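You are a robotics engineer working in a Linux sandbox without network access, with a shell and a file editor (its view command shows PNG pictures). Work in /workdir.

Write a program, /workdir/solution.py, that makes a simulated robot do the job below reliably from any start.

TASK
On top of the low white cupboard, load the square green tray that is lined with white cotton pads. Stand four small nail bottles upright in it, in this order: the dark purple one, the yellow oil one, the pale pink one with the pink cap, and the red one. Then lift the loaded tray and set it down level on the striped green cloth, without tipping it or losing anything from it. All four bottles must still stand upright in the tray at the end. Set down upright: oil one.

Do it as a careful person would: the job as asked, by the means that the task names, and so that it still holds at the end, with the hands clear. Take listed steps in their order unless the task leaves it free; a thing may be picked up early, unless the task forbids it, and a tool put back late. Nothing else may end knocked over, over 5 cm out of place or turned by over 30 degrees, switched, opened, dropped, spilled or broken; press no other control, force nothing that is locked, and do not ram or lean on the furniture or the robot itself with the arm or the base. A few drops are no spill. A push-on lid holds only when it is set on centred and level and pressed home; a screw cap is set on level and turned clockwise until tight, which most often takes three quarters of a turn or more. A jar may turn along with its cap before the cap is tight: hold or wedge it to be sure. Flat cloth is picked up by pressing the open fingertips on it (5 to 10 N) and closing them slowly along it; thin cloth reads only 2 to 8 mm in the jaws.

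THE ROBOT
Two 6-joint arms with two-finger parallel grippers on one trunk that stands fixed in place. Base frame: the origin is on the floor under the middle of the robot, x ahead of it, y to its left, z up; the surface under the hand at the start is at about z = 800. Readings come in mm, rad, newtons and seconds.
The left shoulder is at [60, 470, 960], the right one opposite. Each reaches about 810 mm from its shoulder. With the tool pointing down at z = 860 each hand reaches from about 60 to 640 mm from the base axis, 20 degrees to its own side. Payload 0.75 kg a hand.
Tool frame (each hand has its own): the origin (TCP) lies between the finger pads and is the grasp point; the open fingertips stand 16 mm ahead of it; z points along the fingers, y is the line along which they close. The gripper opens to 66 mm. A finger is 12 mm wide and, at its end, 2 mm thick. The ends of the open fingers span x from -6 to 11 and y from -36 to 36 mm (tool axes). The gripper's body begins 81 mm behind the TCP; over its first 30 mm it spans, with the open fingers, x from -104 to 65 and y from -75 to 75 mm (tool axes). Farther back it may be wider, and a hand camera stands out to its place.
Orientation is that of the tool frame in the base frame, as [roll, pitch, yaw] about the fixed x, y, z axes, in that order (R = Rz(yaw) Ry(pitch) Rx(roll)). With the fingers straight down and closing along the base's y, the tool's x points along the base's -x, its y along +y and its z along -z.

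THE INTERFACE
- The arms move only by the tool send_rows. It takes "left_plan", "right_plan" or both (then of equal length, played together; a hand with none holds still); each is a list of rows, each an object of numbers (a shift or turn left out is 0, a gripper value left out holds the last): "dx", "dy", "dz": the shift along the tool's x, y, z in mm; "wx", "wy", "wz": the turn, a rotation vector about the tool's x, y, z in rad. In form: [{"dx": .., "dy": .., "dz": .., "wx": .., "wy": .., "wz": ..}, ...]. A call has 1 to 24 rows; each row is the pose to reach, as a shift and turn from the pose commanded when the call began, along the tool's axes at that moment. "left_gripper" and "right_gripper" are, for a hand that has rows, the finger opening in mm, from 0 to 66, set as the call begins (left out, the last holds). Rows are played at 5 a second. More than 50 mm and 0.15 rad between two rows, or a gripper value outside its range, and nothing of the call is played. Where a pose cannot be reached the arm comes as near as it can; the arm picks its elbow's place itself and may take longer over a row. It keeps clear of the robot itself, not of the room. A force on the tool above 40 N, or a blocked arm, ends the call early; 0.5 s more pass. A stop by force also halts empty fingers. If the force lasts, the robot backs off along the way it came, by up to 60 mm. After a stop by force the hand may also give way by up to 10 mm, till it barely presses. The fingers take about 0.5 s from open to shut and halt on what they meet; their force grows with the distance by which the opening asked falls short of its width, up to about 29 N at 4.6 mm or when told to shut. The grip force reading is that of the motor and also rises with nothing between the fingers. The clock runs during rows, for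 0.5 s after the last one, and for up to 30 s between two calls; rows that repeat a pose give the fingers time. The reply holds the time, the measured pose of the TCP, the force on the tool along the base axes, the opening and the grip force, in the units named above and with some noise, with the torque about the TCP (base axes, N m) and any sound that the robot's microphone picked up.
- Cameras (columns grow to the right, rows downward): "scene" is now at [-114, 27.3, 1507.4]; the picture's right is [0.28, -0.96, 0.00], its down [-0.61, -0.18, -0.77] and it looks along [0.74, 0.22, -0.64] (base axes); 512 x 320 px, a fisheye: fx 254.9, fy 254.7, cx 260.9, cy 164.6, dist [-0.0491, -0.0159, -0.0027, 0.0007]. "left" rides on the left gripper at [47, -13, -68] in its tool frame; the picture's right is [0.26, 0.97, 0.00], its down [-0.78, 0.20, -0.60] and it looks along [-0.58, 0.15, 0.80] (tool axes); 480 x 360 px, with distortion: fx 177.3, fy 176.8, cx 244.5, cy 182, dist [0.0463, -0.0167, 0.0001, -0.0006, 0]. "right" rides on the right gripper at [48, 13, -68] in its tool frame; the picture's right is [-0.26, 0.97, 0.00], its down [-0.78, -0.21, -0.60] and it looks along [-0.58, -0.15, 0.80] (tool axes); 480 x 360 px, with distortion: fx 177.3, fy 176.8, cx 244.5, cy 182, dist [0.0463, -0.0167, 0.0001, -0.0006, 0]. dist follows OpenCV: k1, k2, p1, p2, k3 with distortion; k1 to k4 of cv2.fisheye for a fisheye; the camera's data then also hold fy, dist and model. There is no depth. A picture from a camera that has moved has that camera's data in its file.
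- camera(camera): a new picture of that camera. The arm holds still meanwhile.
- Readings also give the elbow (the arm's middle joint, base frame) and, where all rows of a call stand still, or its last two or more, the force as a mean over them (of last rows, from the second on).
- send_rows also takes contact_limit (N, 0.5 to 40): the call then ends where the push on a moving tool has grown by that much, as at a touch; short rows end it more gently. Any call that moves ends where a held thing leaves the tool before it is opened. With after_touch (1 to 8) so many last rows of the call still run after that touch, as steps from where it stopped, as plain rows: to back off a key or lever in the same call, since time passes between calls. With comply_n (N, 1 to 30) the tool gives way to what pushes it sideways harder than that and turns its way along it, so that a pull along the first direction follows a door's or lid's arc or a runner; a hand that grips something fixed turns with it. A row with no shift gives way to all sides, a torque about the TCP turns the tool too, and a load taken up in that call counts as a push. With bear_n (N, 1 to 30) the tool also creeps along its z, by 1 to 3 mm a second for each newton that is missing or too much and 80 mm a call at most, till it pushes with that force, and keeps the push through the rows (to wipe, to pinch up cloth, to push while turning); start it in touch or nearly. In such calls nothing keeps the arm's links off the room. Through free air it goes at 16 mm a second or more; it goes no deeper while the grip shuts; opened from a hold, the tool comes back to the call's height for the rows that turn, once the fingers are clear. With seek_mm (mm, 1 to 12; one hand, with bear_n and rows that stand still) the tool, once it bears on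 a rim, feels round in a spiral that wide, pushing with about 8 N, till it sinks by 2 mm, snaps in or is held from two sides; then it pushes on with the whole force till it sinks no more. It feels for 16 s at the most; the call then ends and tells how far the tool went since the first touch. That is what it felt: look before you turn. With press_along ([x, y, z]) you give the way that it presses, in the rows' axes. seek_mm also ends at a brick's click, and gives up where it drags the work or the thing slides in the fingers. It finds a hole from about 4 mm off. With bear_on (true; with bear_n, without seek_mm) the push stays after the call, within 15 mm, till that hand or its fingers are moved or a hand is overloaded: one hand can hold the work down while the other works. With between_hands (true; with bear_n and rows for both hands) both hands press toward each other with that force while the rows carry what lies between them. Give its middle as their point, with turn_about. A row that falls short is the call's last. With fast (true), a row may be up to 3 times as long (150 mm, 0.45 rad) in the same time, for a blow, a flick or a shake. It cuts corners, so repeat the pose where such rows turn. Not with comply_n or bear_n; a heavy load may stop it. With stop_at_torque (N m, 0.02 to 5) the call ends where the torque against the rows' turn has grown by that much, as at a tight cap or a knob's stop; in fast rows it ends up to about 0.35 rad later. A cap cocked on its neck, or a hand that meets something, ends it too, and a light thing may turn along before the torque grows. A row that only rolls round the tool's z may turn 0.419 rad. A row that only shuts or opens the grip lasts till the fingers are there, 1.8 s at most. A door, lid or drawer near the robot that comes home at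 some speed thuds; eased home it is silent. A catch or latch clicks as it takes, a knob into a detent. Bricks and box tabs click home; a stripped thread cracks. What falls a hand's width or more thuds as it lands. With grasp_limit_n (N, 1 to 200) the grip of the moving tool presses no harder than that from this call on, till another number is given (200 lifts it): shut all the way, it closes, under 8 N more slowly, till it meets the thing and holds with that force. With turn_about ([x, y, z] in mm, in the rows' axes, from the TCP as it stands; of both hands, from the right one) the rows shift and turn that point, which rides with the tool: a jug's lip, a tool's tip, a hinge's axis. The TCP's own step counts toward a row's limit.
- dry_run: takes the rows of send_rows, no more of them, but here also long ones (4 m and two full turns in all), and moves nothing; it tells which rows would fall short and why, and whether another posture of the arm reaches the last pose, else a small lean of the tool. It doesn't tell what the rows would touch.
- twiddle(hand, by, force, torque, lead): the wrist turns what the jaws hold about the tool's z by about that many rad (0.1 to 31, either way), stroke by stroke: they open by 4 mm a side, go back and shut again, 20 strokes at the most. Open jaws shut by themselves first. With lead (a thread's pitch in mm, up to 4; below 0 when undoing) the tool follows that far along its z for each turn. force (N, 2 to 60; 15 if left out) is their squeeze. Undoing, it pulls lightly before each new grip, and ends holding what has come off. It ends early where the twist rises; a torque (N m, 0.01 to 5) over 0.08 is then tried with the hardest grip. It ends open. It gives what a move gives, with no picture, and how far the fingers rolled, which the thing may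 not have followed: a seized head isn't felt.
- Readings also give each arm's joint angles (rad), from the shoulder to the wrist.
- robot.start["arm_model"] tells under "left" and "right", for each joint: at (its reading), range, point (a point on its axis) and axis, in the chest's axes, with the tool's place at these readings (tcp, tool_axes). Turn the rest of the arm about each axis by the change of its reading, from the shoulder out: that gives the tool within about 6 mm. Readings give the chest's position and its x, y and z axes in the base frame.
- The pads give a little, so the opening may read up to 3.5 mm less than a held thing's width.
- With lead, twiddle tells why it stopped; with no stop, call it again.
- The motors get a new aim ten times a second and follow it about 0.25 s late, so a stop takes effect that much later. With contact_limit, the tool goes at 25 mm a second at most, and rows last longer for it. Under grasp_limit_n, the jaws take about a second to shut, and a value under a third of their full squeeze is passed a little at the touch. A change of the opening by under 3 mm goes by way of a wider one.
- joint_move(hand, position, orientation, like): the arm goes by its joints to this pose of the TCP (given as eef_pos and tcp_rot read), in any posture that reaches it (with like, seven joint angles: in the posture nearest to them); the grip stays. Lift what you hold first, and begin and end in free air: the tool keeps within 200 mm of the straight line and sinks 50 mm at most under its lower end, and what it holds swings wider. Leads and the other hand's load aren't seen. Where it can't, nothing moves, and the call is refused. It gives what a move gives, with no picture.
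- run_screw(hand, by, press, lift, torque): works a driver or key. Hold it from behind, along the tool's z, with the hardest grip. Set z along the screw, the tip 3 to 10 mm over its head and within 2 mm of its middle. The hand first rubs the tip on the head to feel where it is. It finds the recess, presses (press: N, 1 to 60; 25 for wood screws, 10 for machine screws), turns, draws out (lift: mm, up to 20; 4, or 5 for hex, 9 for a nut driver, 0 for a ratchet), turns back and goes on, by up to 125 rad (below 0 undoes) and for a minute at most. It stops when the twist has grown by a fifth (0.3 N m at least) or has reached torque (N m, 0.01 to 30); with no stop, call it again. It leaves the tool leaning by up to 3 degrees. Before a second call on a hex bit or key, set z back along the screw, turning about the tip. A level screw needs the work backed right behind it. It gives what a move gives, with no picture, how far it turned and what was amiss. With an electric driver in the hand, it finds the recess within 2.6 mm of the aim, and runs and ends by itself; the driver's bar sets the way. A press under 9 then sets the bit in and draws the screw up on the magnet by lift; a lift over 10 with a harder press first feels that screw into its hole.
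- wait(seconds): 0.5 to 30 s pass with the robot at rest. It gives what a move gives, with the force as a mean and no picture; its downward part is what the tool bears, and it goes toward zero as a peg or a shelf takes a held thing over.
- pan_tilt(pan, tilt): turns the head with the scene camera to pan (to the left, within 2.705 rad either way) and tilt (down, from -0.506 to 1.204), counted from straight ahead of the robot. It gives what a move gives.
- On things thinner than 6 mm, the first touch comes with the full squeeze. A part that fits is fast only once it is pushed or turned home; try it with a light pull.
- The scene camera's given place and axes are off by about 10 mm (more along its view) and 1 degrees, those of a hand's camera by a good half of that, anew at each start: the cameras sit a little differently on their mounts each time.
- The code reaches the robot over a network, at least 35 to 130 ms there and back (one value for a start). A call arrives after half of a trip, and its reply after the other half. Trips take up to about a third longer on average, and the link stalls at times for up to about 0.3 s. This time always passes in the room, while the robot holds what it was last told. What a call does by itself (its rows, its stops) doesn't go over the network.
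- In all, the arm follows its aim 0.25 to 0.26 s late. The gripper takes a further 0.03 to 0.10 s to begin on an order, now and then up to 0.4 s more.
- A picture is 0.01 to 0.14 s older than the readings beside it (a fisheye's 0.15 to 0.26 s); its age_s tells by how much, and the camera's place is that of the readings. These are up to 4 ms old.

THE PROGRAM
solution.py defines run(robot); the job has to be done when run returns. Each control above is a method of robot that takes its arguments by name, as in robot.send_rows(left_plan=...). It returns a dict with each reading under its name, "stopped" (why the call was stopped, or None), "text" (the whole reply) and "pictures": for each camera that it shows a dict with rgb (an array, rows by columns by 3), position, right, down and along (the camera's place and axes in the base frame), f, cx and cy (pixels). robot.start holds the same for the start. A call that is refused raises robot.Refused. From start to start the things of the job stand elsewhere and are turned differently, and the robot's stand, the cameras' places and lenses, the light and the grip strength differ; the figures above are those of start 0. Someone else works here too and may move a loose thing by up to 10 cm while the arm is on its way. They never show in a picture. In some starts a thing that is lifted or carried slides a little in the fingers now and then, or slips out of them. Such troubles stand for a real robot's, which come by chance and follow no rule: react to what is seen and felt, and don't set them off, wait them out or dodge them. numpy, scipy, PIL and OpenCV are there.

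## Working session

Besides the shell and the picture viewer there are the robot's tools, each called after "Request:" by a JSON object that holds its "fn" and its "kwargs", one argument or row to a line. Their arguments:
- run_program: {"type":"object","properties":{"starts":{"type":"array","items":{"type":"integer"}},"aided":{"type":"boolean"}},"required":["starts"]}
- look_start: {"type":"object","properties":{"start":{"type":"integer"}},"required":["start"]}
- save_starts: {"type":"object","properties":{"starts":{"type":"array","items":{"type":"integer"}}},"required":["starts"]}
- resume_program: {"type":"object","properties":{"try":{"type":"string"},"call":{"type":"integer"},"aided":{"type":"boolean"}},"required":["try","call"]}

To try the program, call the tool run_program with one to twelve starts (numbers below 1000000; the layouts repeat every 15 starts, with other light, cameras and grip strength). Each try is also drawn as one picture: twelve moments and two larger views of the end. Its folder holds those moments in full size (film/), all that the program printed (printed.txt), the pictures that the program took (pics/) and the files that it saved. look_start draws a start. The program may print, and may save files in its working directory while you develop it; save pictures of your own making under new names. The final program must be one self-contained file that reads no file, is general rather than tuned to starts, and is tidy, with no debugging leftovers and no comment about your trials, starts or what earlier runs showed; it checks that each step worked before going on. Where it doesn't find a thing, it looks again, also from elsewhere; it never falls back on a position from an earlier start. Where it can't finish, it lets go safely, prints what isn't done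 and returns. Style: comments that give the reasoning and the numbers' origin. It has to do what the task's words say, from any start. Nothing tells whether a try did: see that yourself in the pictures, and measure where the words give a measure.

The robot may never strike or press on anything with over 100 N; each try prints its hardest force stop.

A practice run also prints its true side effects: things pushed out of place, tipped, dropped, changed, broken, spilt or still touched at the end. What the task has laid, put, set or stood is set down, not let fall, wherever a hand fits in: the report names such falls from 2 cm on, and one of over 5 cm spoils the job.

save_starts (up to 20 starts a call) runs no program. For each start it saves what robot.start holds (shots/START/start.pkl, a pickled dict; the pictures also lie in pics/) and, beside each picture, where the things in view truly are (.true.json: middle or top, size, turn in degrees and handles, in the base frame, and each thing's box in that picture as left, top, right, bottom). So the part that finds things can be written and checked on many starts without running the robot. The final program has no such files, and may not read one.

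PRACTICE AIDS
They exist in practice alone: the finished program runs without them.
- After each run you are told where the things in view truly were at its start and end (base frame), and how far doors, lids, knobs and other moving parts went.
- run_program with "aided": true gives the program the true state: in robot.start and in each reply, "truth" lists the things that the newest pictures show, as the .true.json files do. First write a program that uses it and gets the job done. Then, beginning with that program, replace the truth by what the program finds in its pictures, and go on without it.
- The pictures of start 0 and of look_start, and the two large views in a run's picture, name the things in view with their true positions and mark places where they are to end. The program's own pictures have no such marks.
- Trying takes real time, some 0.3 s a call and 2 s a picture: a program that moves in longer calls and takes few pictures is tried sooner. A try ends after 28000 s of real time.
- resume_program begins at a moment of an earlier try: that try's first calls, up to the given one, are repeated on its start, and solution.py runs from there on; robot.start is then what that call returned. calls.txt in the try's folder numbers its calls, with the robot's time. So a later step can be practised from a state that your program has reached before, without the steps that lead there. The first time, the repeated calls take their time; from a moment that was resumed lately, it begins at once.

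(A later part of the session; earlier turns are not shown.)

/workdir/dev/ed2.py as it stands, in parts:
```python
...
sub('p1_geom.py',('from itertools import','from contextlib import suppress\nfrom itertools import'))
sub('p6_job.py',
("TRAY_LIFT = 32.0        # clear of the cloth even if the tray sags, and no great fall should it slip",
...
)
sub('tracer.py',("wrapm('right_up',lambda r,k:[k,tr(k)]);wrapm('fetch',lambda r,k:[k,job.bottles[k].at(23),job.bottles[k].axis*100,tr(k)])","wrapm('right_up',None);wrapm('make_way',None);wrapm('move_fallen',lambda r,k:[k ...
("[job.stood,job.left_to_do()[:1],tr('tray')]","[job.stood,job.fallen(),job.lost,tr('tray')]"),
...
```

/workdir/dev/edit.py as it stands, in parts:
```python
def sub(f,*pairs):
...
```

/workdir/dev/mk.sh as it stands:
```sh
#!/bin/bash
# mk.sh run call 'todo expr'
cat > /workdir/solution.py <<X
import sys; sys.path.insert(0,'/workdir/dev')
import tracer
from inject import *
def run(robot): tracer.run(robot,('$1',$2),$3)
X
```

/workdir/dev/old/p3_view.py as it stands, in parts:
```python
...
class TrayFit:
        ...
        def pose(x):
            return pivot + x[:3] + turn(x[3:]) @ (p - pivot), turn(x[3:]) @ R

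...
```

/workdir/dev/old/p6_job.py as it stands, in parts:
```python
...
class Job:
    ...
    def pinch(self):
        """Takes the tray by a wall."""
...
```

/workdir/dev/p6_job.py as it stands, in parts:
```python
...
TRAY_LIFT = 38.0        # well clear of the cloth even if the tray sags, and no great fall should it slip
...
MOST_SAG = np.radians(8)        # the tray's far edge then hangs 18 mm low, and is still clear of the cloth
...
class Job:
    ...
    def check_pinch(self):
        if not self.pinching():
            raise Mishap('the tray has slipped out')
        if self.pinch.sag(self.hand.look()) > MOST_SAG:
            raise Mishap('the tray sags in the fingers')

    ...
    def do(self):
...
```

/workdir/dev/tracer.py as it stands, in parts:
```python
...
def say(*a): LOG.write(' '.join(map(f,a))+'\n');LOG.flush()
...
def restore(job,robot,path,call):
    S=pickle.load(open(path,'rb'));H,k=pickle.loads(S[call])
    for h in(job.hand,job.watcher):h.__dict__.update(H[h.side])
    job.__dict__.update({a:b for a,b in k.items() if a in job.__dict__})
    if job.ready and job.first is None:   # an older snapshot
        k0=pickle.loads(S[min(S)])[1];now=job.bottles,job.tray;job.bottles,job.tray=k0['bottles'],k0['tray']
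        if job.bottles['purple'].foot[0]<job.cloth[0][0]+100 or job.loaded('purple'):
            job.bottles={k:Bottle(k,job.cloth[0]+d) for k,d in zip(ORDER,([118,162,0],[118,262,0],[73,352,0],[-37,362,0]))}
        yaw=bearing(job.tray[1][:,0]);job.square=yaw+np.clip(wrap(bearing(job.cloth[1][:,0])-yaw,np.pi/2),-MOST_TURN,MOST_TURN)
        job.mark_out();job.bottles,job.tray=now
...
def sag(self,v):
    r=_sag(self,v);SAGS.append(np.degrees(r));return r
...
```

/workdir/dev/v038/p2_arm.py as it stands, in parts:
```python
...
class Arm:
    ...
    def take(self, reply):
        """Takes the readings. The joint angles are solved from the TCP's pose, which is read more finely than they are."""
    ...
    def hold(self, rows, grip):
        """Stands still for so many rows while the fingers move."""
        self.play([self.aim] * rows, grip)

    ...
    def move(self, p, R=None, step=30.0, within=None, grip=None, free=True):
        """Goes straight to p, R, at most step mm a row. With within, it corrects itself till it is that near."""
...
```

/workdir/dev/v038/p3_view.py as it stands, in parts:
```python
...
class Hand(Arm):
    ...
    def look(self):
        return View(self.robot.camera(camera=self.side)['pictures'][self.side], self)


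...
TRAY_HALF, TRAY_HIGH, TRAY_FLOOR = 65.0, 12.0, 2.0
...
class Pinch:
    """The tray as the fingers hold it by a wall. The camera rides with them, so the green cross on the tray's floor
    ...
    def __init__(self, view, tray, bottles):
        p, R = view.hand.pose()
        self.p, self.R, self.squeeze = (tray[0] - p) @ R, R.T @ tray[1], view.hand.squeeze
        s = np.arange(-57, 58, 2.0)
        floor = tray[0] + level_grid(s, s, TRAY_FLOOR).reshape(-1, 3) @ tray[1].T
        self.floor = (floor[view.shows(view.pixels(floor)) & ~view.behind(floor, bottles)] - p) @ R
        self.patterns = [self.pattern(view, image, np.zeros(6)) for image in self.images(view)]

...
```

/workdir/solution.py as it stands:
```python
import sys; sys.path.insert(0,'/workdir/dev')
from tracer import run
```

```bash
cd /workdir/dev; echo == 26;  cut -c1-190 ../runs/039_start26/trace.txt | head -22; for s in 26 7007 22 27; do echo == $s; grep -E "MISHAP|STOP|RESULT|load |survey|take_wall|check_pinch" -A0 ../runs/039_start$s/trace.txt | grep -v '^--' | cut -c1-175; grep -B2 take_wall ../runs/039_start$s/trace.txt | head -2 | cut -c1-100; done
```

```text
== 26
43 79s get_ready z 803.3 tray (1.3,-2.4,0.0) cloth (2.0,-3.0,0.0) (3.2,-2.6,-0.8) (4.5,-1.5,-1.3) (2.3,-1.6,-1.4) (2.4,0.2,-1.6) (0.4,-0.5,0.2,-2.0,-0.1,-2.7)
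48 103s pick purple tool (25.1,-0.0,66.8) err (0.7,-3.3,0.5) tilt 0.8 true (545.0,-90.0,800.0) tilt 1 yaw -90.0 w 16.9
50 106s in_hand purple tool (30.8,0.0,84.5) err (0.4,-4.2,0.3) tilt 0.5 true (544.0,-89.0,801.0) tilt 1 yaw -92.0 w 14.4
50 load MISHAP the purple bottle has slid to the end of its cap
55 117s free_hand
60 125s see_tray True 2 (0.8,-2.9,0.0)
62 129s survey tray (0.8,-2.9,0.0) cloth (2.0,-3.0,0.0) (3.0,-2.2,-1.0) (4.5,-1.6,-1.5) (2.6,-2.6,-2.4) (2.1,-0.5,-1.5) 0 [] [] true (436.0,-75.0,800.0) tilt 0 yaw -1.0
69 141s pick purple tool (25.4,0.0,71.2) err (0.4,-3.5,-1.9) tilt 0.2 true (545.0,-88.0,802.0) tilt 1 yaw -92.0 w 16.6
70 in_hand MISHAP the purple bottle has slipped out
72 148s free_hand
77 156s see_tray True 2 (1.0,-2.7,0.0)
79 160s survey tray (1.0,-2.7,0.0) cloth (2.0,-3.0,0.0) (2.7,-1.8,-1.1) (4.6,-1.4,-1.3) (3.0,-3.1,-2.7) (2.0,-1.0,-1.3) 0 [] [] true (436.0,-75.0,800.0) tilt 0 yaw -1.0
84 171s pick purple tool (24.4,0.0,67.5) err (0.7,-3.6,0.1) tilt 0.2 true (542.0,-87.0,800.0) tilt 1 yaw -96.0 w 16.9
88 177s in_hand purple tool (24.7,0.0,66.6) err (0.9,-4.6,0.2) tilt 0.2 true (542.0,-86.0,823.0) tilt 0 yaw -96.0 w 16.9
89 177s see_tray True 2 (1.3,-3.0,0.0)
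94 188s in_hand purple tool (24.7,0.0,66.8) err (0.6,-4.3,-0.7) tilt 0.1 true (398.0,-115.0,822.0) tilt 1 yaw -88.0 w 16.9
95 188s see_tray True 2 (1.7,-2.5,0.0)
100 197s load purple in tray (-39.1,-40.6,0.9) err (1.3,-3.9,-1.1) true (397.0,-114.0,802.0) tilt 0 yaw -88.0 tray (1.7,-2.5,0.0) true (436.0,-75.0,800.0) tilt 0 yaw -1.0
105 206s pick oil tool (37.7,0.0,60.6) err (2.1,-3.8,0.4) tilt 1.5 true (545.0,10.0,800.0) tilt 1 yaw -90.0 w 16.9
107 208s in_hand oil tool (36.9,0.0,61.0) err (2.3,-3.5,0.4) tilt 2.1 true (546.0,10.0,821.0) tilt 0 yaw -90.0 w 16.9
108 208s see_tray True 2 (3.3,-4.1,0.0)
113 220s in_hand oil tool (37.2,0.0,60.6) err (0.9,-4.1,-0.4) tilt 0.2 true (432.0,-97.0,822.0) tilt 2 yaw -105.0 w 16.9
== 26
50 load MISHAP the purple bottle has slid to the end of its cap
62 129s survey tray (0.8,-2.9,0.0) cloth (2.0,-3.0,0.0) (3.0,-2.2,-1.0) (4.5,-1.6,-1.5) (2.6,-2.6,-2.4) (2.1,-0.5,-1.5) 0 [] [] true (436.0,-75.0,800.0) tilt 0 yaw -1.0
70 in_hand MISHAP the purple bottle has slipped out
79 160s survey tray (1.0,-2.7,0.0) cloth (2.0,-3.0,0.0) (2.7,-1.8,-1.1) (4.6,-1.4,-1.3) (3.0,-3.1,-2.7) (2.0,-1.0,-1.3) 0 [] [] true (436.0,-75.0,800.0) tilt 0 yaw -1.0
100 197s load purple in tray (-39.1,-40.6,0.9) err (1.3,-3.9,-1.1) true (397.0,-114.0,802.0) tilt 0 yaw -88.0 tray (1.7,-2.5,0.0) true (436.0,-75.0,800.0) tilt 0 yaw -1.0
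119 229s load oil in tray (-4.9,-21.0,0.9) err (1.4,-4.3,-1.1) true (432.0,-95.0,802.0) tilt 0 yaw -104.0 tray (2.6,-3.3,0.0) true (436.0,-75.0,800.0) tilt 0 yaw -1.0
140 265s load pink in tray (-37.4,41.3,1.6) err (0.7,-3.7,-0.4) true (401.0,-33.0,802.0) tilt 0 yaw -105.0 tray (2.9,-3.2,0.0) true (436.0,-75.0,800.0) tilt 0 yaw -1.0
163 304s load red in tray (-6.2,23.9,0.8) err (2.3,-2.7,-1.2) true (430.0,-51.0,802.0) tilt 1 yaw -57.0 tray (2.2,-2.7,0.0) true (436.0,-75.0,800.0) tilt 0 yaw -1.0
170 318s survey tray (0.5,-2.6,0.0) cloth (2.0,-3.0,0.0) (1.6,-3.4,-1.6) (2.9,-3.0,-1.8) (2.3,-3.3,-1.4) (2.3,-2.9,-1.8) 4 [] [] true (436.0,-75.0,800.0) tilt 0 yaw -1.0
184 346s take_wall tip (374.7,-80.2,1.9) 0.7 21.0 true (437.0,-74.0,800.0) tilt 0 yaw 0.0
186 350s check_pinch tip (373.1,-81.4,34.4) 0.7 21.1 true (436.0,-75.0,832.0) tilt 1 yaw -1.0 [1, 1, 1, 1] sag 0.4
188 353s check_pinch tip (369.7,-140.3,36.0) 0.7 21.2 true (432.0,-134.0,835.0) tilt 1 yaw 0.0 [1, 0, 1, 0] sag 0.7
190 357s check_pinch tip (367.8,-200.1,36.6) 0.7 20.9 true (431.0,-194.0,836.0) tilt 1 yaw 0.0 [1, 0, 1, 0] sag 0.8
192 360s check_pinch tip (364.2,-256.8,35.9) 0.7 21.8 true (427.0,-250.0,835.0) tilt 0 yaw 0.0 [0, 0, 0, 1] sag 0.8
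208 394s survey tray (0.4,-2.9,0.0) cloth (2.0,3.0,0.0) (0.7,-2.9,-2.6) (0.2,-2.7,-2.4) (1.0,-3.5,-2.3) (1.0,-2.5,-2.2) 4 [] [] true (427.0,-249.0,805.0) tilt 0 yaw 0.0
RESULT [] False
170 318s survey tray (0.5,-2.6,0.0) cloth (2.0,-3.0,0.0) (1.6,-3.4,-1.6) (2.9,-3.0,-1.8) (2.3,-3.3,-
176 331s see_tray True 2 (2.1,-2.5,0.0)
== 7007
66 136s load purple in tray (-38.9,-40.9,0.6) err (5.1,2.5,-1.4) true (373.0,-49.0,802.0) tilt 0 yaw -75.0 tray (5.6,2.7,0.0) true (411.0,-8.0,800.0) tilt 0 yaw -90.0
88 172s load oil in tray (-4.2,-20.5,0.5) err (5.5,2.2,-1.5) true (407.0,-29.0,802.0) tilt 1 yaw -98.0 tray (5.5,1.7,0.0) true (411.0,-8.0,800.0) tilt 0 yaw -90.0
111 207s load pink in tray (-39.4,42.2,2.7) err (3.9,1.3,0.7) true (373.0,35.0,802.0) tilt 0 yaw -99.0 tray (5.6,2.2,0.0) true (411.0,-8.0,800.0) tilt 0 yaw -90.0
132 242s load red in tray (-6.0,23.4,0.9) err (4.6,3.1,-1.1) true (406.0,15.0,802.0) tilt 1 yaw -51.0 tray (5.7,2.7,0.0) true (411.0,-8.0,800.0) tilt 0 yaw -90.0
139 257s survey tray (4.6,2.4,0.0) cloth (5.0,6.0,0.0) (5.0,3.4,-1.5) (5.8,2.8,-1.5) (5.7,2.8,-0.5) (6.3,3.4,-1.6) 4 [] [] true (411.0,-8.0,800.0) tilt 0 yaw -90.0
154 286s take_wall tip (353.6,-7.0,2.2) 0.4 23.5 true (412.0,-7.0,800.0) tilt 0 yaw -90.0
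156 290s check_pinch tip (353.6,-6.7,35.9) 0.4 24.6 true (413.0,-6.0,833.0) tilt 1 yaw -89.0 [2, 3, 1, 1] sag 0.7
158 294s check_pinch tip (355.7,-67.6,35.6) 0.4 23.7 true (415.0,-67.0,834.0) tilt 0 yaw -90.0 [1, 2, 1, 1] sag 0.7
160 298s check_pinch tip (359.1,-128.3,34.9) 0.4 24.3 true (418.0,-128.0,834.0) tilt 0 yaw -90.0 [1, 2, 0, 1] sag 0.7
162 301s check_pinch tip (362.7,-185.6,36.7) 0.4 24.1 true (422.0,-184.0,836.0) tilt 0 yaw -90.0 [1, 2, 0, 1] sag 0.6
164 305s check_pinch tip (366.3,-246.5,37.3) 0.4 24.0 true (426.0,-245.0,837.0) tilt 1 yaw -90.0 [1, 2, 0, 1] sag 0.6
180 338s survey tray (4.1,1.1,0.0) cloth (8.0,6.0,0.0) (4.6,2.0,-3.6) (3.9,2.2,-2.3) (4.7,1.7,-1.7) (5.5,3.0,-2.0) 4 [] [] true (424.0,-244.0,805.0) tilt 0 yaw -90.0
RESULT [] False
139 257s survey tray (4.6,2.4,0.0) cloth (5.0,6.0,0.0) (5.0,3.4,-1.5) (5.8,2.8,-1.5) (5.7,2.8,-0.5) 
146 271s see_tray True 2 (5.3,2.4,0.0)
== 22
66 132s load purple in tray (-38.5,-41.3,1.5) err (4.4,0.4,-0.5) true (473.0,-125.0,802.0) tilt 0 yaw -82.0 tray (4.4,1.7,0.0) true (477.0,-70.0,800.0) tilt 0 yaw 128.0
85 164s load oil in tray (-6.0,21.6,1.4) err (3.6,0.4,-0.6) true (460.0,-56.0,802.0) tilt 0 yaw -85.0 tray (4.7,1.4,0.0) true (477.0,-70.0,800.0) tilt 0 yaw 128.0
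104 197s load pink in tray (-1.3,-19.8,1.9) err (4.8,1.1,-0.1) true (489.0,-86.0,802.0) tilt 0 yaw -65.0 tray (5.3,1.3,0.0) true (477.0,-70.0,800.0) tilt 0 yaw 128.0
123 229s load red in tray (-39.0,40.5,1.2) err (3.8,0.7,-0.8) true (422.0,-62.0,802.0) tilt 0 yaw -96.0 tray (4.5,1.6,0.0) true (477.0,-70.0,800.0) tilt 0 yaw 128.0
130 242s survey tray (4.7,2.3,0.0) cloth (6.0,5.0,0.0) (4.9,0.7,-0.7) (4.7,2.3,-1.0) (4.4,1.1,-0.1) (4.3,2.2,-1.4) 4 [] [] true (477.0,-70.0,800.0) tilt 0 yaw 128.0
146 274s take_wall tip (437.4,-109.2,3.0) 0.4 23.2 true (479.0,-68.0,800.0) tilt 0 yaw 128.0
148 278s check_pinch tip (435.9,-110.6,37.6) 0.6 22.6 true (479.0,-69.0,834.0) tilt 1 yaw 128.0 [1, 1, 1, 1] sag 0.5
150 282s check_pinch tip (430.4,-163.3,36.9) 0.6 23.2 true (477.0,-128.0,834.0) tilt 0 yaw 122.0 [0, 0, 0, 0] sag 0.3
152 285s check_pinch tip (427.5,-214.0,37.4) 0.6 23.1 true (478.0,-184.0,836.0) tilt 0 yaw 116.0 [0, 0, 0, 0] sag 0.4
154 288s check_pinch tip (423.2,-265.0,37.5) 0.6 23.0 true (477.0,-241.0,836.0) tilt 0 yaw 110.0 [0, 0, 0, 0] sag 0.3
156 291s check_pinch tip (421.4,-314.7,37.5) 0.6 22.9 true (477.0,-298.0,836.0) tilt 0 yaw 103.0 [0, 0, 0, 0] sag 1.0
172 327s survey tray (5.6,1.1,0.0) cloth (5.0,5.0,0.0) (4.7,0.6,-1.7) (5.7,1.8,-1.3) (3.9,1.4,-1.0) (4.2,2.3,-1.8) 4 [] [] true (476.0,-297.0,805.0) tilt 0 yaw 103.0
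RESULT [] False
130 242s survey tray (4.7,2.3,0.0) cloth (6.0,5.0,0.0) (4.9,0.7,-0.7) (4.7,2.3,-1.0) (4.4,1.1,-0.1) 
138 259s see_tray True 2 (5.2,1.5,0.0)
== 27
68 135s load purple in tray (-39.4,-41.2,0.9) err (5.4,3.4,-1.1) true (344.0,-62.0,802.0) tilt 0 yaw -76.0 tray (5.8,4.5,0.0) true (377.0,-17.0,800.0) tilt 0 yaw 98.0
87 166s load oil in tray (-5.2,-21.7,0.9) err (5.0,3.6,-1.1) true (375.0,-39.0,802.0) tilt 0 yaw -99.0 tray (5.3,3.7,0.0) true (377.0,-17.0,800.0) tilt 0 yaw 98.0
113 203s load pink in tray (-39.9,42.2,2.5) err (4.9,1.7,0.5) true (333.0,22.0,802.0) tilt 0 yaw -84.0 tray (5.8,3.9,0.0) true (377.0,-17.0,800.0) tilt 0 yaw 97.0
135 241s load red in tray (-5.5,20.6,1.0) err (6.0,3.8,-1.0) true (369.0,3.0,802.0) tilt 0 yaw -37.0 tray (6.1,4.1,0.0) true (377.0,-17.0,800.0) tilt 0 yaw 97.0
143 257s survey tray (5.1,4.2,0.0) cloth (7.0,6.0,0.0) (5.9,3.0,-2.2) (6.6,4.6,-2.3) (6.5,4.0,-1.5) (6.5,5.0,-1.8) 4 [] [] true (377.0,-17.0,800.0) tilt 0 yaw 97.0
160 289s take_wall tip (321.6,-21.8,3.2) 0.3 32.7 true (378.0,-17.0,801.0) tilt 1 yaw 97.0
162 293s check_pinch tip (320.7,-23.5,37.5) 0.3 33.3 true (378.0,-18.0,835.0) tilt 1 yaw 97.0 [1, 1, 0, 0] sag 0.8
164 296s check_pinch tip (320.0,-80.3,37.2) 0.3 33.0 true (377.0,-77.0,836.0) tilt 1 yaw 96.0 [1, 1, 1, 1] sag 1.0
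166 300s check_pinch tip (319.4,-134.4,37.3) 0.3 32.8 true (377.0,-133.0,837.0) tilt 1 yaw 94.0 [1, 1, 1, 1] sag 1.3
168 303s check_pinch tip (318.7,-190.8,38.6) 0.3 32.6 true (376.0,-192.0,839.0) tilt 1 yaw 92.0 [1, 2, 2, 2] sag 1.2
170 306s check_pinch tip (320.0,-245.2,38.7) 0.3 33.3 true (378.0,-248.0,839.0) tilt 1 yaw 90.0 [1, 2, 1, 1] sag 3.3
186 340s survey tray (6.1,3.6,0.0) cloth (7.0,6.0,0.0) (6.4,2.4,-4.2) (7.1,4.0,-3.7) (6.6,4.2,-3.0) (7.0,4.8,-3.5) 4 [] [] true (376.0,-248.0,805.0) tilt 0 yaw 90.0
RESULT [] False
143 257s survey tray (5.1,4.2,0.0) cloth (7.0,6.0,0.0) (5.9,3.0,-2.2) (6.6,4.6,-2.3) (6.5,4.0,-1.5) 
150 271s see_tray True 2 (5.5,4.3,0.0)
```

```bash
cd /workdir/dev && python3 - <<'E'
from edit import sub
sub('p3_view.py',("self.p, self.R, self.squeeze = (tray[0] - p) @ R, R.T @ tray[1], view.hand.squeeze",
"self.p, self.R = (tray[0] - p) @ R, R.T @ tray[1]\n        self.width, self.squeeze = view.hand.width, view.hand.squeeze"))
sub('p6_job.py',('''        if self.pinch.sag(self.hand.look()) > MOST_SAG:
''','''        pried = (self.hand.width - self.pinch.width) / (TRAY_HIGH - 2 * TRAY_FLOOR)     # the wall's tilt between the fingers
        if max(pried, self.pinch.sag(self.hand.look())) > MOST_SAG:
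'''))
sub('tracer.py',("    if job.ready and job.first is None:","    if job.pinch and not hasattr(job.pinch,'width'):job.pinch.width=job.hand.width\n    if job.ready and job.first is None:"))
E
cat >> inject.py <<'E'
def weaken(limits):
    def todo(job):
        import tracer
        hand=job.hand
        hand.move(hand.pose()[0]+TRAY_LIFT*UP,step=5,free=False)
        for limit in limits:
            r=hand.robot.send_rows(right_plan=[{'dx':0}]*4,right_gripper=0,grasp_limit_n=limit);hand.take(r)
            s=job.pinch.sag(hand.look());t=hand.robot.T['cotton pad tray']
            tracer.say('limit',limit,'w',hand.width,'sq',hand.squeeze,'sag',np.degrees(s),'true',t['tilt'],t['centre'],r['stopped'])
            if t['tilt']>9:break
        r=hand.robot.send_rows(right_plan=[{'dx':0}]*2,right_gripper=0,grasp_limit_n=200);hand.take(r)
        s=job.pinch.sag(hand.look());t=hand.robot.T['cotton pad tray']
        tracer.say('limit off w',hand.width,'sq',hand.squeeze,'sag',np.degrees(s),'true',t['tilt'],t['centre'],r['stopped'])
        job.upset=True
        return job.do()
    return todo
E
./mk.sh 039_start26 184 'weaken([16,14,12,11,10,9,8,7,6,5])'
```

```text
(no output)
```

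Request:
{"fn": "resume_program", "kwargs": {
  "try": "039_start26",
  "call": 184,
  "aided": true
}}

```text
start 26: the program ran to its end; ended at 487 s after 83 calls; force stops 0; side effects: none; picture: runs/040_start26/film.png
truly, at the start (base frame, mm): plum polish bottle middle [545.0, -90.0, 823.0], turned -90.0 degrees; pad tray top [436.0, -75.0, 804.0], turned -1.0 degrees; cuticle oil bottle middle [545.0, 10.0, 823.0], turned -90.0 degrees; pink gel bottle middle [500.0, 100.0, 823.0], turned -90.0 degrees; red polish bottle middle [390.0, 110.0, 823.0], turned -90.0 degrees; cotton pad tray middle [436.0, -75.0, 806.0], turned -1.0 degrees; small terry cloth middle [427.0, -252.0, 803.0], its own corners [[328.0, -148.0, 803.0], [322.0, -346.0, 803.0], [521.0, -352.0, 803.0], [527.0, -155.0, 803.0]], 100% lying open; cotton pad middle [409.0, -101.0, 802.0], its own corners [[379.0, -124.0, 802.0], [429.0, -127.0, 802.0], [439.0, -77.0, 802.0], [389.0, -75.0, 802.0]], 100% lying open; red polish brush middle [390.0, 110.0, 841.0], turned -90.0 degrees; cotton pad middle [410.0, -40.0, 802.0], its own corners [[382.0, -67.0, 802.0], [432.0, -64.0, 802.0], [437.0, -14.0, 802.0], [386.0, -17.0, 802.0]], 100% lying open; spray bottle trigger middle [363.0, 310.0, 1025.0], turned to -0.0 degrees (shut 0.0, open 20.0); cotton pad middle [469.0, -101.0, 802.0], its own corners [[440.0, -127.0, 802.0], [491.0, -126.0, 802.0], [498.0, -76.0, 802.0], [447.0, -76.0, 802.0]], 100% lying open; plum polish brush middle [545.0, -90.0, 841.0], turned -90.0 degrees; cotton pad middle [469.0, -41.0, 802.0], its own corners [[443.0, -69.0, 802.0], [493.0, -64.0, 802.0], [495.0, -13.0, 802.0], [445.0, -18.0, 802.0]], 100% lying open; cuticle oil brush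 middle [545.0, 10.0, 841.0], turned -90.0 degrees; pink gel brush middle [500.0, 100.0, 841.0], turned -90.0 degrees
truly, at the end (base frame, mm): plum polish bottle middle [387.0, -290.0, 830.0], turned -89.0 degrees; pad tray top [430.0, -248.0, 809.0], turned 0.0 degrees; cuticle oil bottle middle [425.0, -271.0, 830.0], turned -103.0 degrees; pink gel bottle middle [390.0, -208.0, 830.0], turned -105.0 degrees; red polish bottle middle [422.0, -227.0, 830.0], turned -56.0 degrees; cotton pad tray middle [430.0, -248.0, 811.0], turned 0.0 degrees; small terry cloth middle [428.0, -252.0, 803.0], its own corners [[329.0, -148.0, 803.0], [323.0, -345.0, 803.0], [521.0, -352.0, 803.0], [527.0, -155.0, 803.0]], 100% lying open; plum polish brush middle [387.0, -290.0, 848.0], turned -89.0 degrees; cuticle oil brush middle [425.0, -271.0, 848.0], turned -103.0 degrees; pink gel brush middle [390.0, -208.0, 848.0], turned -105.0 degrees; red polish brush middle [422.0, -227.0, 848.0], turned -56.0 degrees; spray bottle middle [400.0, 310.0, 935.0], turned 0.0 degrees; cotton pad middle [403.0, -276.0, 807.0], its own corners [[374.0, -300.0, 807.0], [424.0, -302.0, 807.0], [433.0, -252.0, 807.0], [382.0, -250.0, 807.0]], 100% lying open; cotton pad middle [403.0, -216.0, 807.0], its own corners [[376.0, -243.0, 807.0], [425.0, -239.0, 807.0], [430.0, -189.0, 807.0], [380.0, -192.0, 807.0]], 100% lying open; cotton pad middle [464.0, -275.0, 807.0], its own corners [[436.0, -301.0, 807.0], [486.0, -300.0, 807.0], [493.0, -250.0, 807.0], [442.0, -251.0, 807.0]], 100% lying open; cotton pad middle [462.0, -214.0, 807.0], its own corners [[437.0, -243.0, 807.0], [487.0, -237.0, 807.0], [488.0, -186.0, 807.0], [437.0, -193.0, 807.0]], 100% lying open
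truly, parts that move: spray bottle trigger turns from 0 (shut) to 20 (open) degrees: -0 at the start, -0 to -0 on the way, -0 at the end; body lotion pump bottle pump slides from 0 (shut) to 13 (open) mm: -0 at the start, -0 to -0 on the way, -0 at the end
The four bottles stand in the tray, and the tray stands on the cloth.
```

```bash
cd /workdir/dev; cut -c1-190 ../runs/040*/trace.txt | grep -v see_tray
```

```text
limit 16 w 0.7 sq 21.0 sag 0.2 true 0 [436.0, -76.0, 839.0] None
limit 14 w 0.7 sq 21.3 sag 0.2 true 0 [436.0, -76.0, 840.0] None
limit 12 w 0.7 sq 21.4 sag 0.1 true 0 [436.0, -75.0, 840.0] None
limit 11 w 0.7 sq 20.9 sag 0.0 true 0 [436.0, -75.0, 840.0] None
limit 10 w 0.7 sq 20.4 sag 0.2 true 0 [436.0, -75.0, 840.0] None
limit 9 w 0.7 sq 20.9 sag 0.2 true 0 [436.0, -75.0, 841.0] None
limit 8 w 0.7 sq 20.9 sag 0.2 true 0 [436.0, -75.0, 841.0] None
limit 7 w 0.7 sq 21.3 sag 0.2 true 0 [436.0, -75.0, 841.0] None
limit 6 w 0.7 sq 21.1 sag 0.1 true 0 [436.0, -75.0, 841.0] None
limit 5 w 0.7 sq 20.4 sag 0.2 true 0 [436.0, -75.0, 841.0] None
limit off w 0.7 sq 21.1 sag 0.2 true 0 [436.0, -75.0, 841.0] None
30 383s free_hand
38 399s survey tray (0.2,-2.1,0.0) cloth (2.0,-3.0,0.0) (1.9,-3.2,-2.1) (2.2,-3.3,-2.3) (2.2,-2.3,-1.9) (2.0,-2.5,-2.0) 4 [] [] true (436.0,-75.0,800.0) tilt 0 yaw 0.0
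45 412s survey tray (0.1,-2.4,0.0) cloth (2.0,-3.0,0.0) (1.8,-3.4,-1.7) (2.5,-3.4,-2.0) (2.3,-3.1,-1.4) (2.4,-2.5,-1.8) 4 [] [] true (436.0,-75.0,800.0) tilt 0 yaw 0.0
59 439s take_wall tip (374.2,-78.9,1.6) 0.7 21.4 true (436.0,-73.0,800.0) tilt 0 yaw -1.0
61 443s check_pinch tip (373.1,-79.2,36.2) 0.7 20.6 true (436.0,-73.0,834.0) tilt 1 yaw -1.0 [1, 1, 1, 1] sag 0.6
63 446s check_pinch tip (369.2,-138.8,34.8) 0.7 20.9 true (432.0,-132.0,834.0) tilt 0 yaw 0.0 [0, 0, 0, 0] sag 0.6
65 450s check_pinch tip (365.9,-197.8,36.2) 0.7 20.5 true (429.0,-191.0,835.0) tilt 0 yaw 0.0 [0, 0, 0, 1] sag 0.8
67 453s check_pinch tip (364.2,-256.4,36.7) 0.7 21.3 true (427.0,-250.0,836.0) tilt 0 yaw 0.0 [0, 1, 0, 1] sag 0.7
83 487s survey tray (0.7,-3.3,0.0) cloth (1.0,3.0,0.0) (0.1,-2.8,-2.4) (0.7,-2.6,-1.9) (0.9,-4.0,-2.1) (0.9,-1.8,-2.0) 4 [] [] true (430.0,-248.0,805.0) tilt 0 yaw 0.0
RESULT [] False
```

```bash
cd /workdir/dev && cat >> inject.py <<'E'
def shallow(rises):
    def todo(job):
        import tracer
        hand=job.hand;p0,R0=hand.pose();Rt=R0@job.pinch.R
        for rise in rises:
            hand.hold(4,4.5);hand.move(p0+rise*UP,R0,step=3,within=.7);hand.hold(5,0)
            job.pinch=Pinch(hand.look(),(job.tray[0],Rt),job.bottles.values());tip=(hand.pose()[0]+hand.pose()[1]@FINGER_END)[2]-job.table
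            try:hand.move(hand.pose()[0]+TRAY_LIFT*UP,step=5,free=False)
            except Mishap as e:tracer.say(str(e));break
            s=job.pinch.sag(hand.look());t=hand.robot.T['cotton pad tray']
            tracer.say('tip',tip,'w',job.pinch.width,hand.width,'sq',hand.squeeze,'sag',np.degrees(s),'true',t['tilt'],t['centre'])
            if t['tilt']>9:break
            hand.move(p0+(rise+8)*UP,R0,step=5,free=False);hand.move(p0+(rise-1)*UP,R0,step=3,free=False)
        job.upset=True
        return job.do()
    return todo
E
./mk.sh 039_start26 184 'shallow([3,4.5,5.5,6.5,7.5])'
```

```text
(no output)
```

Request:
{"fn": "resume_program", "kwargs": {
  "try": "039_start26",
  "call": 184,
  "aided": true
}}

```text
start 26: the program ran to its end; ended at 541 s after 105 calls; force stops 0; side effects: none; picture: runs/041_start26/film.png
truly, at the start (base frame, mm): plum polish bottle middle [545.0, -90.0, 823.0], turned -90.0 degrees; pad tray top [436.0, -75.0, 804.0], turned -1.0 degrees; cuticle oil bottle middle [545.0, 10.0, 823.0], turned -90.0 degrees; pink gel bottle middle [500.0, 100.0, 823.0], turned -90.0 degrees; red polish bottle middle [390.0, 110.0, 823.0], turned -90.0 degrees; cotton pad tray middle [436.0, -75.0, 806.0], turned -1.0 degrees; small terry cloth middle [427.0, -252.0, 803.0], its own corners [[328.0, -148.0, 803.0], [322.0, -346.0, 803.0], [521.0, -352.0, 803.0], [527.0, -155.0, 803.0]], 100% lying open; cotton pad middle [409.0, -101.0, 802.0], its own corners [[379.0, -124.0, 802.0], [429.0, -127.0, 802.0], [439.0, -77.0, 802.0], [389.0, -75.0, 802.0]], 100% lying open; red polish brush middle [390.0, 110.0, 841.0], turned -90.0 degrees; cotton pad middle [410.0, -40.0, 802.0], its own corners [[382.0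, -67.0, 802.0], [432.0, -64.0, 802.0], [437.0, -14.0, 802.0], [386.0, -17.0, 802.0]], 100% lying open; spray bottle trigger middle [363.0, 310.0, 1025.0], turned to -0.0 degrees (shut 0.0, open 20.0); cotton pad middle [469.0, -101.0, 802.0], its own corners [[440.0, -127.0, 802.0], [491.0, -126.0, 802.0], [498.0, -76.0, 802.0], [447.0, -76.0, 802.0]], 100% lying open; plum polish brush middle [545.0, -90.0, 841.0], turned -90.0 degrees; cotton pad middle [469.0, -41.0, 802.0], its own corners [[443.0, -69.0, 802.0], [493.0, -64.0, 802.0], [495.0, -13.0, 802.0], [445.0, -18.0, 802.0]], 100% lying open; cuticle oil brush middle [545.0, 10.0, 841.0], turned -90.0 degrees; pink gel brush middle [500.0, 100.0, 841.0], turned -90.0 degrees
truly, at the end (base frame, mm): plum polish bottle middle [395.0, -282.0, 830.0], turned -96.0 degrees; pad tray top [430.0, -248.0, 809.0], turned 0.0 degrees; cuticle oil bottle middle [431.0, -264.0, 830.0], turned -99.0 degrees; pink gel bottle middle [399.0, -204.0, 830.0], turned -118.0 degrees; red polish bottle middle [429.0, -222.0, 830.0], turned -54.0 degrees; cotton pad tray middle [430.0, -248.0, 811.0], turned 0.0 degrees; small terry cloth middle [427.0, -252.0, 803.0], its own corners [[328.0, -148.0, 803.0], [322.0, -346.0, 803.0], [521.0, -352.0, 803.0], [527.0, -155.0, 803.0]], 100% lying open; plum polish brush middle [395.0, -282.0, 848.0], turned -96.0 degrees; cuticle oil brush middle [431.0, -264.0, 848.0], turned -99.0 degrees; pink gel brush middle [399.0, -204.0, 848.0], turned -118.0 degrees; red polish brush middle [429.0, -222.0, 848.0], turned -54.0 degrees; spray bottle middle [400.0, 310.0, 935.0], turned 0.0 degrees; cotton pad middle [398.0, -266.0, 807.0], its own corners [[367.0, -289.0, 807.0], [417.0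, -293.0, 807.0], [429.0, -244.0, 807.0], [379.0, -240.0, 807.0]], 100% lying open; cotton pad middle [403.0, -213.0, 807.0], its own corners [[374.0, -238.0, 807.0], [424.0, -238.0, 807.0], [432.0, -189.0, 807.0], [382.0, -189.0, 807.0]], 100% lying open; cotton pad middle [452.0, -275.0, 807.0], its own corners [[423.0, -301.0, 807.0], [474.0, -301.0, 807.0], [480.0, -250.0, 807.0], [430.0, -251.0, 807.0]], 100% lying open; cotton pad middle [466.0, -214.0, 807.0], its own corners [[441.0, -242.0, 807.0], [490.0, -237.0, 807.0], [492.0, -186.0, 807.0], [442.0, -192.0, 807.0]], 100% lying open
truly, parts that move: spray bottle trigger turns from 0 (shut) to 20 (open) degrees: -0 at the start, -0 to -0 on the way, -0 at the end; body lotion pump bottle pump slides from 0 (shut) to 13 (open) mm: -0 at the start, -0 to -0 on the way, -0 at the end
The four bottles stand in the tray, and the tray stands on the cloth.
```

```bash
cd /workdir/dev; cut -c1-190 ../runs/041*/trace.txt | grep -v see_tray
```

```text
tip 5.4 w 0.7 0.7 sq 21.3 sag 1.4 true 2 [436.0, -75.0, 839.0]
tip 6.3 w 0.7 0.7 sq 21.3 sag 3.0 true 4 [436.0, -74.0, 836.0]
tip 5.9 w 0.7 0.7 sq 20.8 sag 2.8 true 3 [435.0, -73.0, 837.0]
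tip 7.8 w 0.4 0.7 sq 20.9 sag 4.5 true 4 [435.0, -72.0, 836.0]
the right arm was stopped: stopped in row 16 (right hand): the held thing left the tool; the commanded pose is now the measured one
49 433s free_hand
57 449s survey tray (0.4,-2.5,0.0) cloth (2.0,-3.0,0.0) (1.5,-2.5,-1.9) (3.1,-3.4,-2.0) (2.6,-2.7,-1.7) (2.9,-2.7,-2.4) 4 [] [] true (436.0,-73.0,800.0) tilt 0 yaw 0.0
64 463s survey tray (0.5,-2.4,0.0) cloth (2.0,-3.0,0.0) (1.8,-3.1,-1.6) (3.2,-3.5,-2.3) (2.6,-2.2,-1.6) (2.9,-2.7,-2.5) 4 [] [] true (436.0,-73.0,800.0) tilt 0 yaw 0.0
82 497s take_wall tip (439.0,-136.7,1.8) 0.7 21.2 true (436.0,-70.0,800.0) tilt 0 yaw 0.0
84 501s check_pinch tip (437.1,-137.6,37.3) 0.7 21.1 true (434.0,-71.0,834.0) tilt 1 yaw 0.0 [1, 1, 1, 3] sag 2.0
86 504s check_pinch tip (433.7,-197.9,37.7) 0.7 21.0 true (431.0,-131.0,836.0) tilt 2 yaw 0.0 [2, 1, 2, 1] sag 4.4
88 508s check_pinch tip (431.8,-257.1,36.6) 0.7 21.1 true (429.0,-191.0,835.0) tilt 2 yaw 0.0 [2, 1, 2, 1] sag 4.6
90 512s check_pinch tip (430.7,-318.0,35.3) 0.7 21.4 true (428.0,-251.0,834.0) tilt 2 yaw 0.0 [2, 1, 2, 1] sag 4.7
105 541s survey tray (1.1,-3.5,0.0) cloth (2.0,0.0,0.0) (0.3,-3.2,-2.1) (0.6,-3.1,-1.5) (1.0,-2.8,-1.7) (1.4,-1.5,-1.8) 4 [] [] true (430.0,-248.0,805.0) tilt 0 yaw 0.0
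RESULT [] False
STOP 48 stopped in row 16 (right hand): the held thing left the tool; the commanded pose is now the measured one
```

```bash
cd /workdir/dev && cp final_029.py ../solution.py && sed -n '/^def tray_spots/,$p' p5_plan.py && grep -n "pried" p6_job.py
```

```text
def tray_spots(tray, wall):
    """Four places, alike on both sides of the grip so that the tray hangs level. The load pries the fingers open by its moment
    about the gripped wall, so the bottles crowd round the inner finger: 5 mm or more from it and from the walls, 9 from each other."""
    out, along = SIDES[wall], np.cross(UP, SIDES[wall])
    return [tray[0] + tray[1] @ ((WALL - back) * out + s * aside * along + TRAY_FLOOR * UP)
            for back, aside in ((58, 21.5), (24, 41.5)) for s in (1, -1)]


def plan_tray(hand, tray, goal, by, bottles):
    """The best grip on the middle of a wall, fingers down, with which the hand can bring the tray to goal and turn it so far.
    Without bottles, it reckons with them on their spots. Gives (wall, p, R) or None."""
    options = []
    for wall, sign, shift in product(range(4), (1, -1), np.arange(-9, 10, 1.5)):
        out = tray[1] @ SIDES[wall]
        along = np.cross(UP, out)
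        R = turn(SAG * along) @ pointing(bearing(sign * along), 0)
        p = tray[0] + WALL * out + shift * along + TRAY_FLOOR * UP - R @ FINGER_END
        ends = [(p + 60 * UP, R), (goal + yawed(by) @ (p - tray[0]), yawed(by) @ R)]
        slack = min(hand.chain.slack(*end) for end in ends)
        roll = max(abs(wrap(bearing(-axes[:, 0]) - bearing(place - hand.chain.shoulder))) for place, axes in ends)
        free = room(p + HAND[OPEN_WALL] @ R.T, bottles or [Bottle('', spot) for spot in tray_spots(tray, wall)])
        if slack >= SLACK / 2:
            options.append((merit(free) - 0.25 * abs(shift) - roll + 0.05 * min(slack, 90), ends, (wall, p, R)))
    for _, ends, plan in sorted(options, key=lambda o: -o[0]):
        if all(hand.posture(*end) is not None for end in ends):
            return plan
    return None
611:        pried = (self.hand.width - self.pinch.width) / (TRAY_HIGH - 2 * TRAY_FLOOR)     # the wall's tilt between the fingers
612:        if max(pried, self.pinch.sag(self.hand.look())) > MOST_SAG:
```

```bash
cd /workdir; ls dev; wc -l dev/p*.py solution.py
```

```text
__pycache__
an1.pkl
an1.py
an10.py
an11.py
an12.py
an13.py
an14.py
an15.py
an16.py
an17.py
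an18.py
an19.py
an2.py
an20.py
an21.py
an22.py
an23.py
an24.py
an25.py
an26.py
an27.py
an28.py
an29.py
an3.py
an30.py
an31.py
an32.py
an33.py
an34.py
an4.py
an40.py
an41.py
an42.py
an43.py
an44.py
an45.py
an46.py
an47.py
an48.py
an49.py
an5.py
an50.py
an51.py
an52.py
an53.py
an54.py
an6.py
an7.py
an8.py
an9.py
base.py
build.py
calls.py
ed1.py
ed2.py
edit.py
events.py
exp1.py
exp2.py
exp3.py
final.py
final_029.py
full.sh
inject.py
lags.py
mk.sh
mkviews.py
off.py
old
old_p4.txt
p1_geom.py
p2_arm.py
p3_view.py
p4_find.py
p5_plan.py
p6_job.py
plot.py
reg_cap.py
reg_seek.py
replay.py
showrun.py
spy.py
trace.txt
tracer.py
v029
v038
views.pkl
vis.py
    98 dev/p1_geom.py
   208 dev/p2_arm.py
   400 dev/p3_view.py
   212 dev/p4_find.py
   235 dev/p5_plan.py
   718 dev/p6_job.py
    11 dev/plot.py
  1779 solution.py
  3661 total
```

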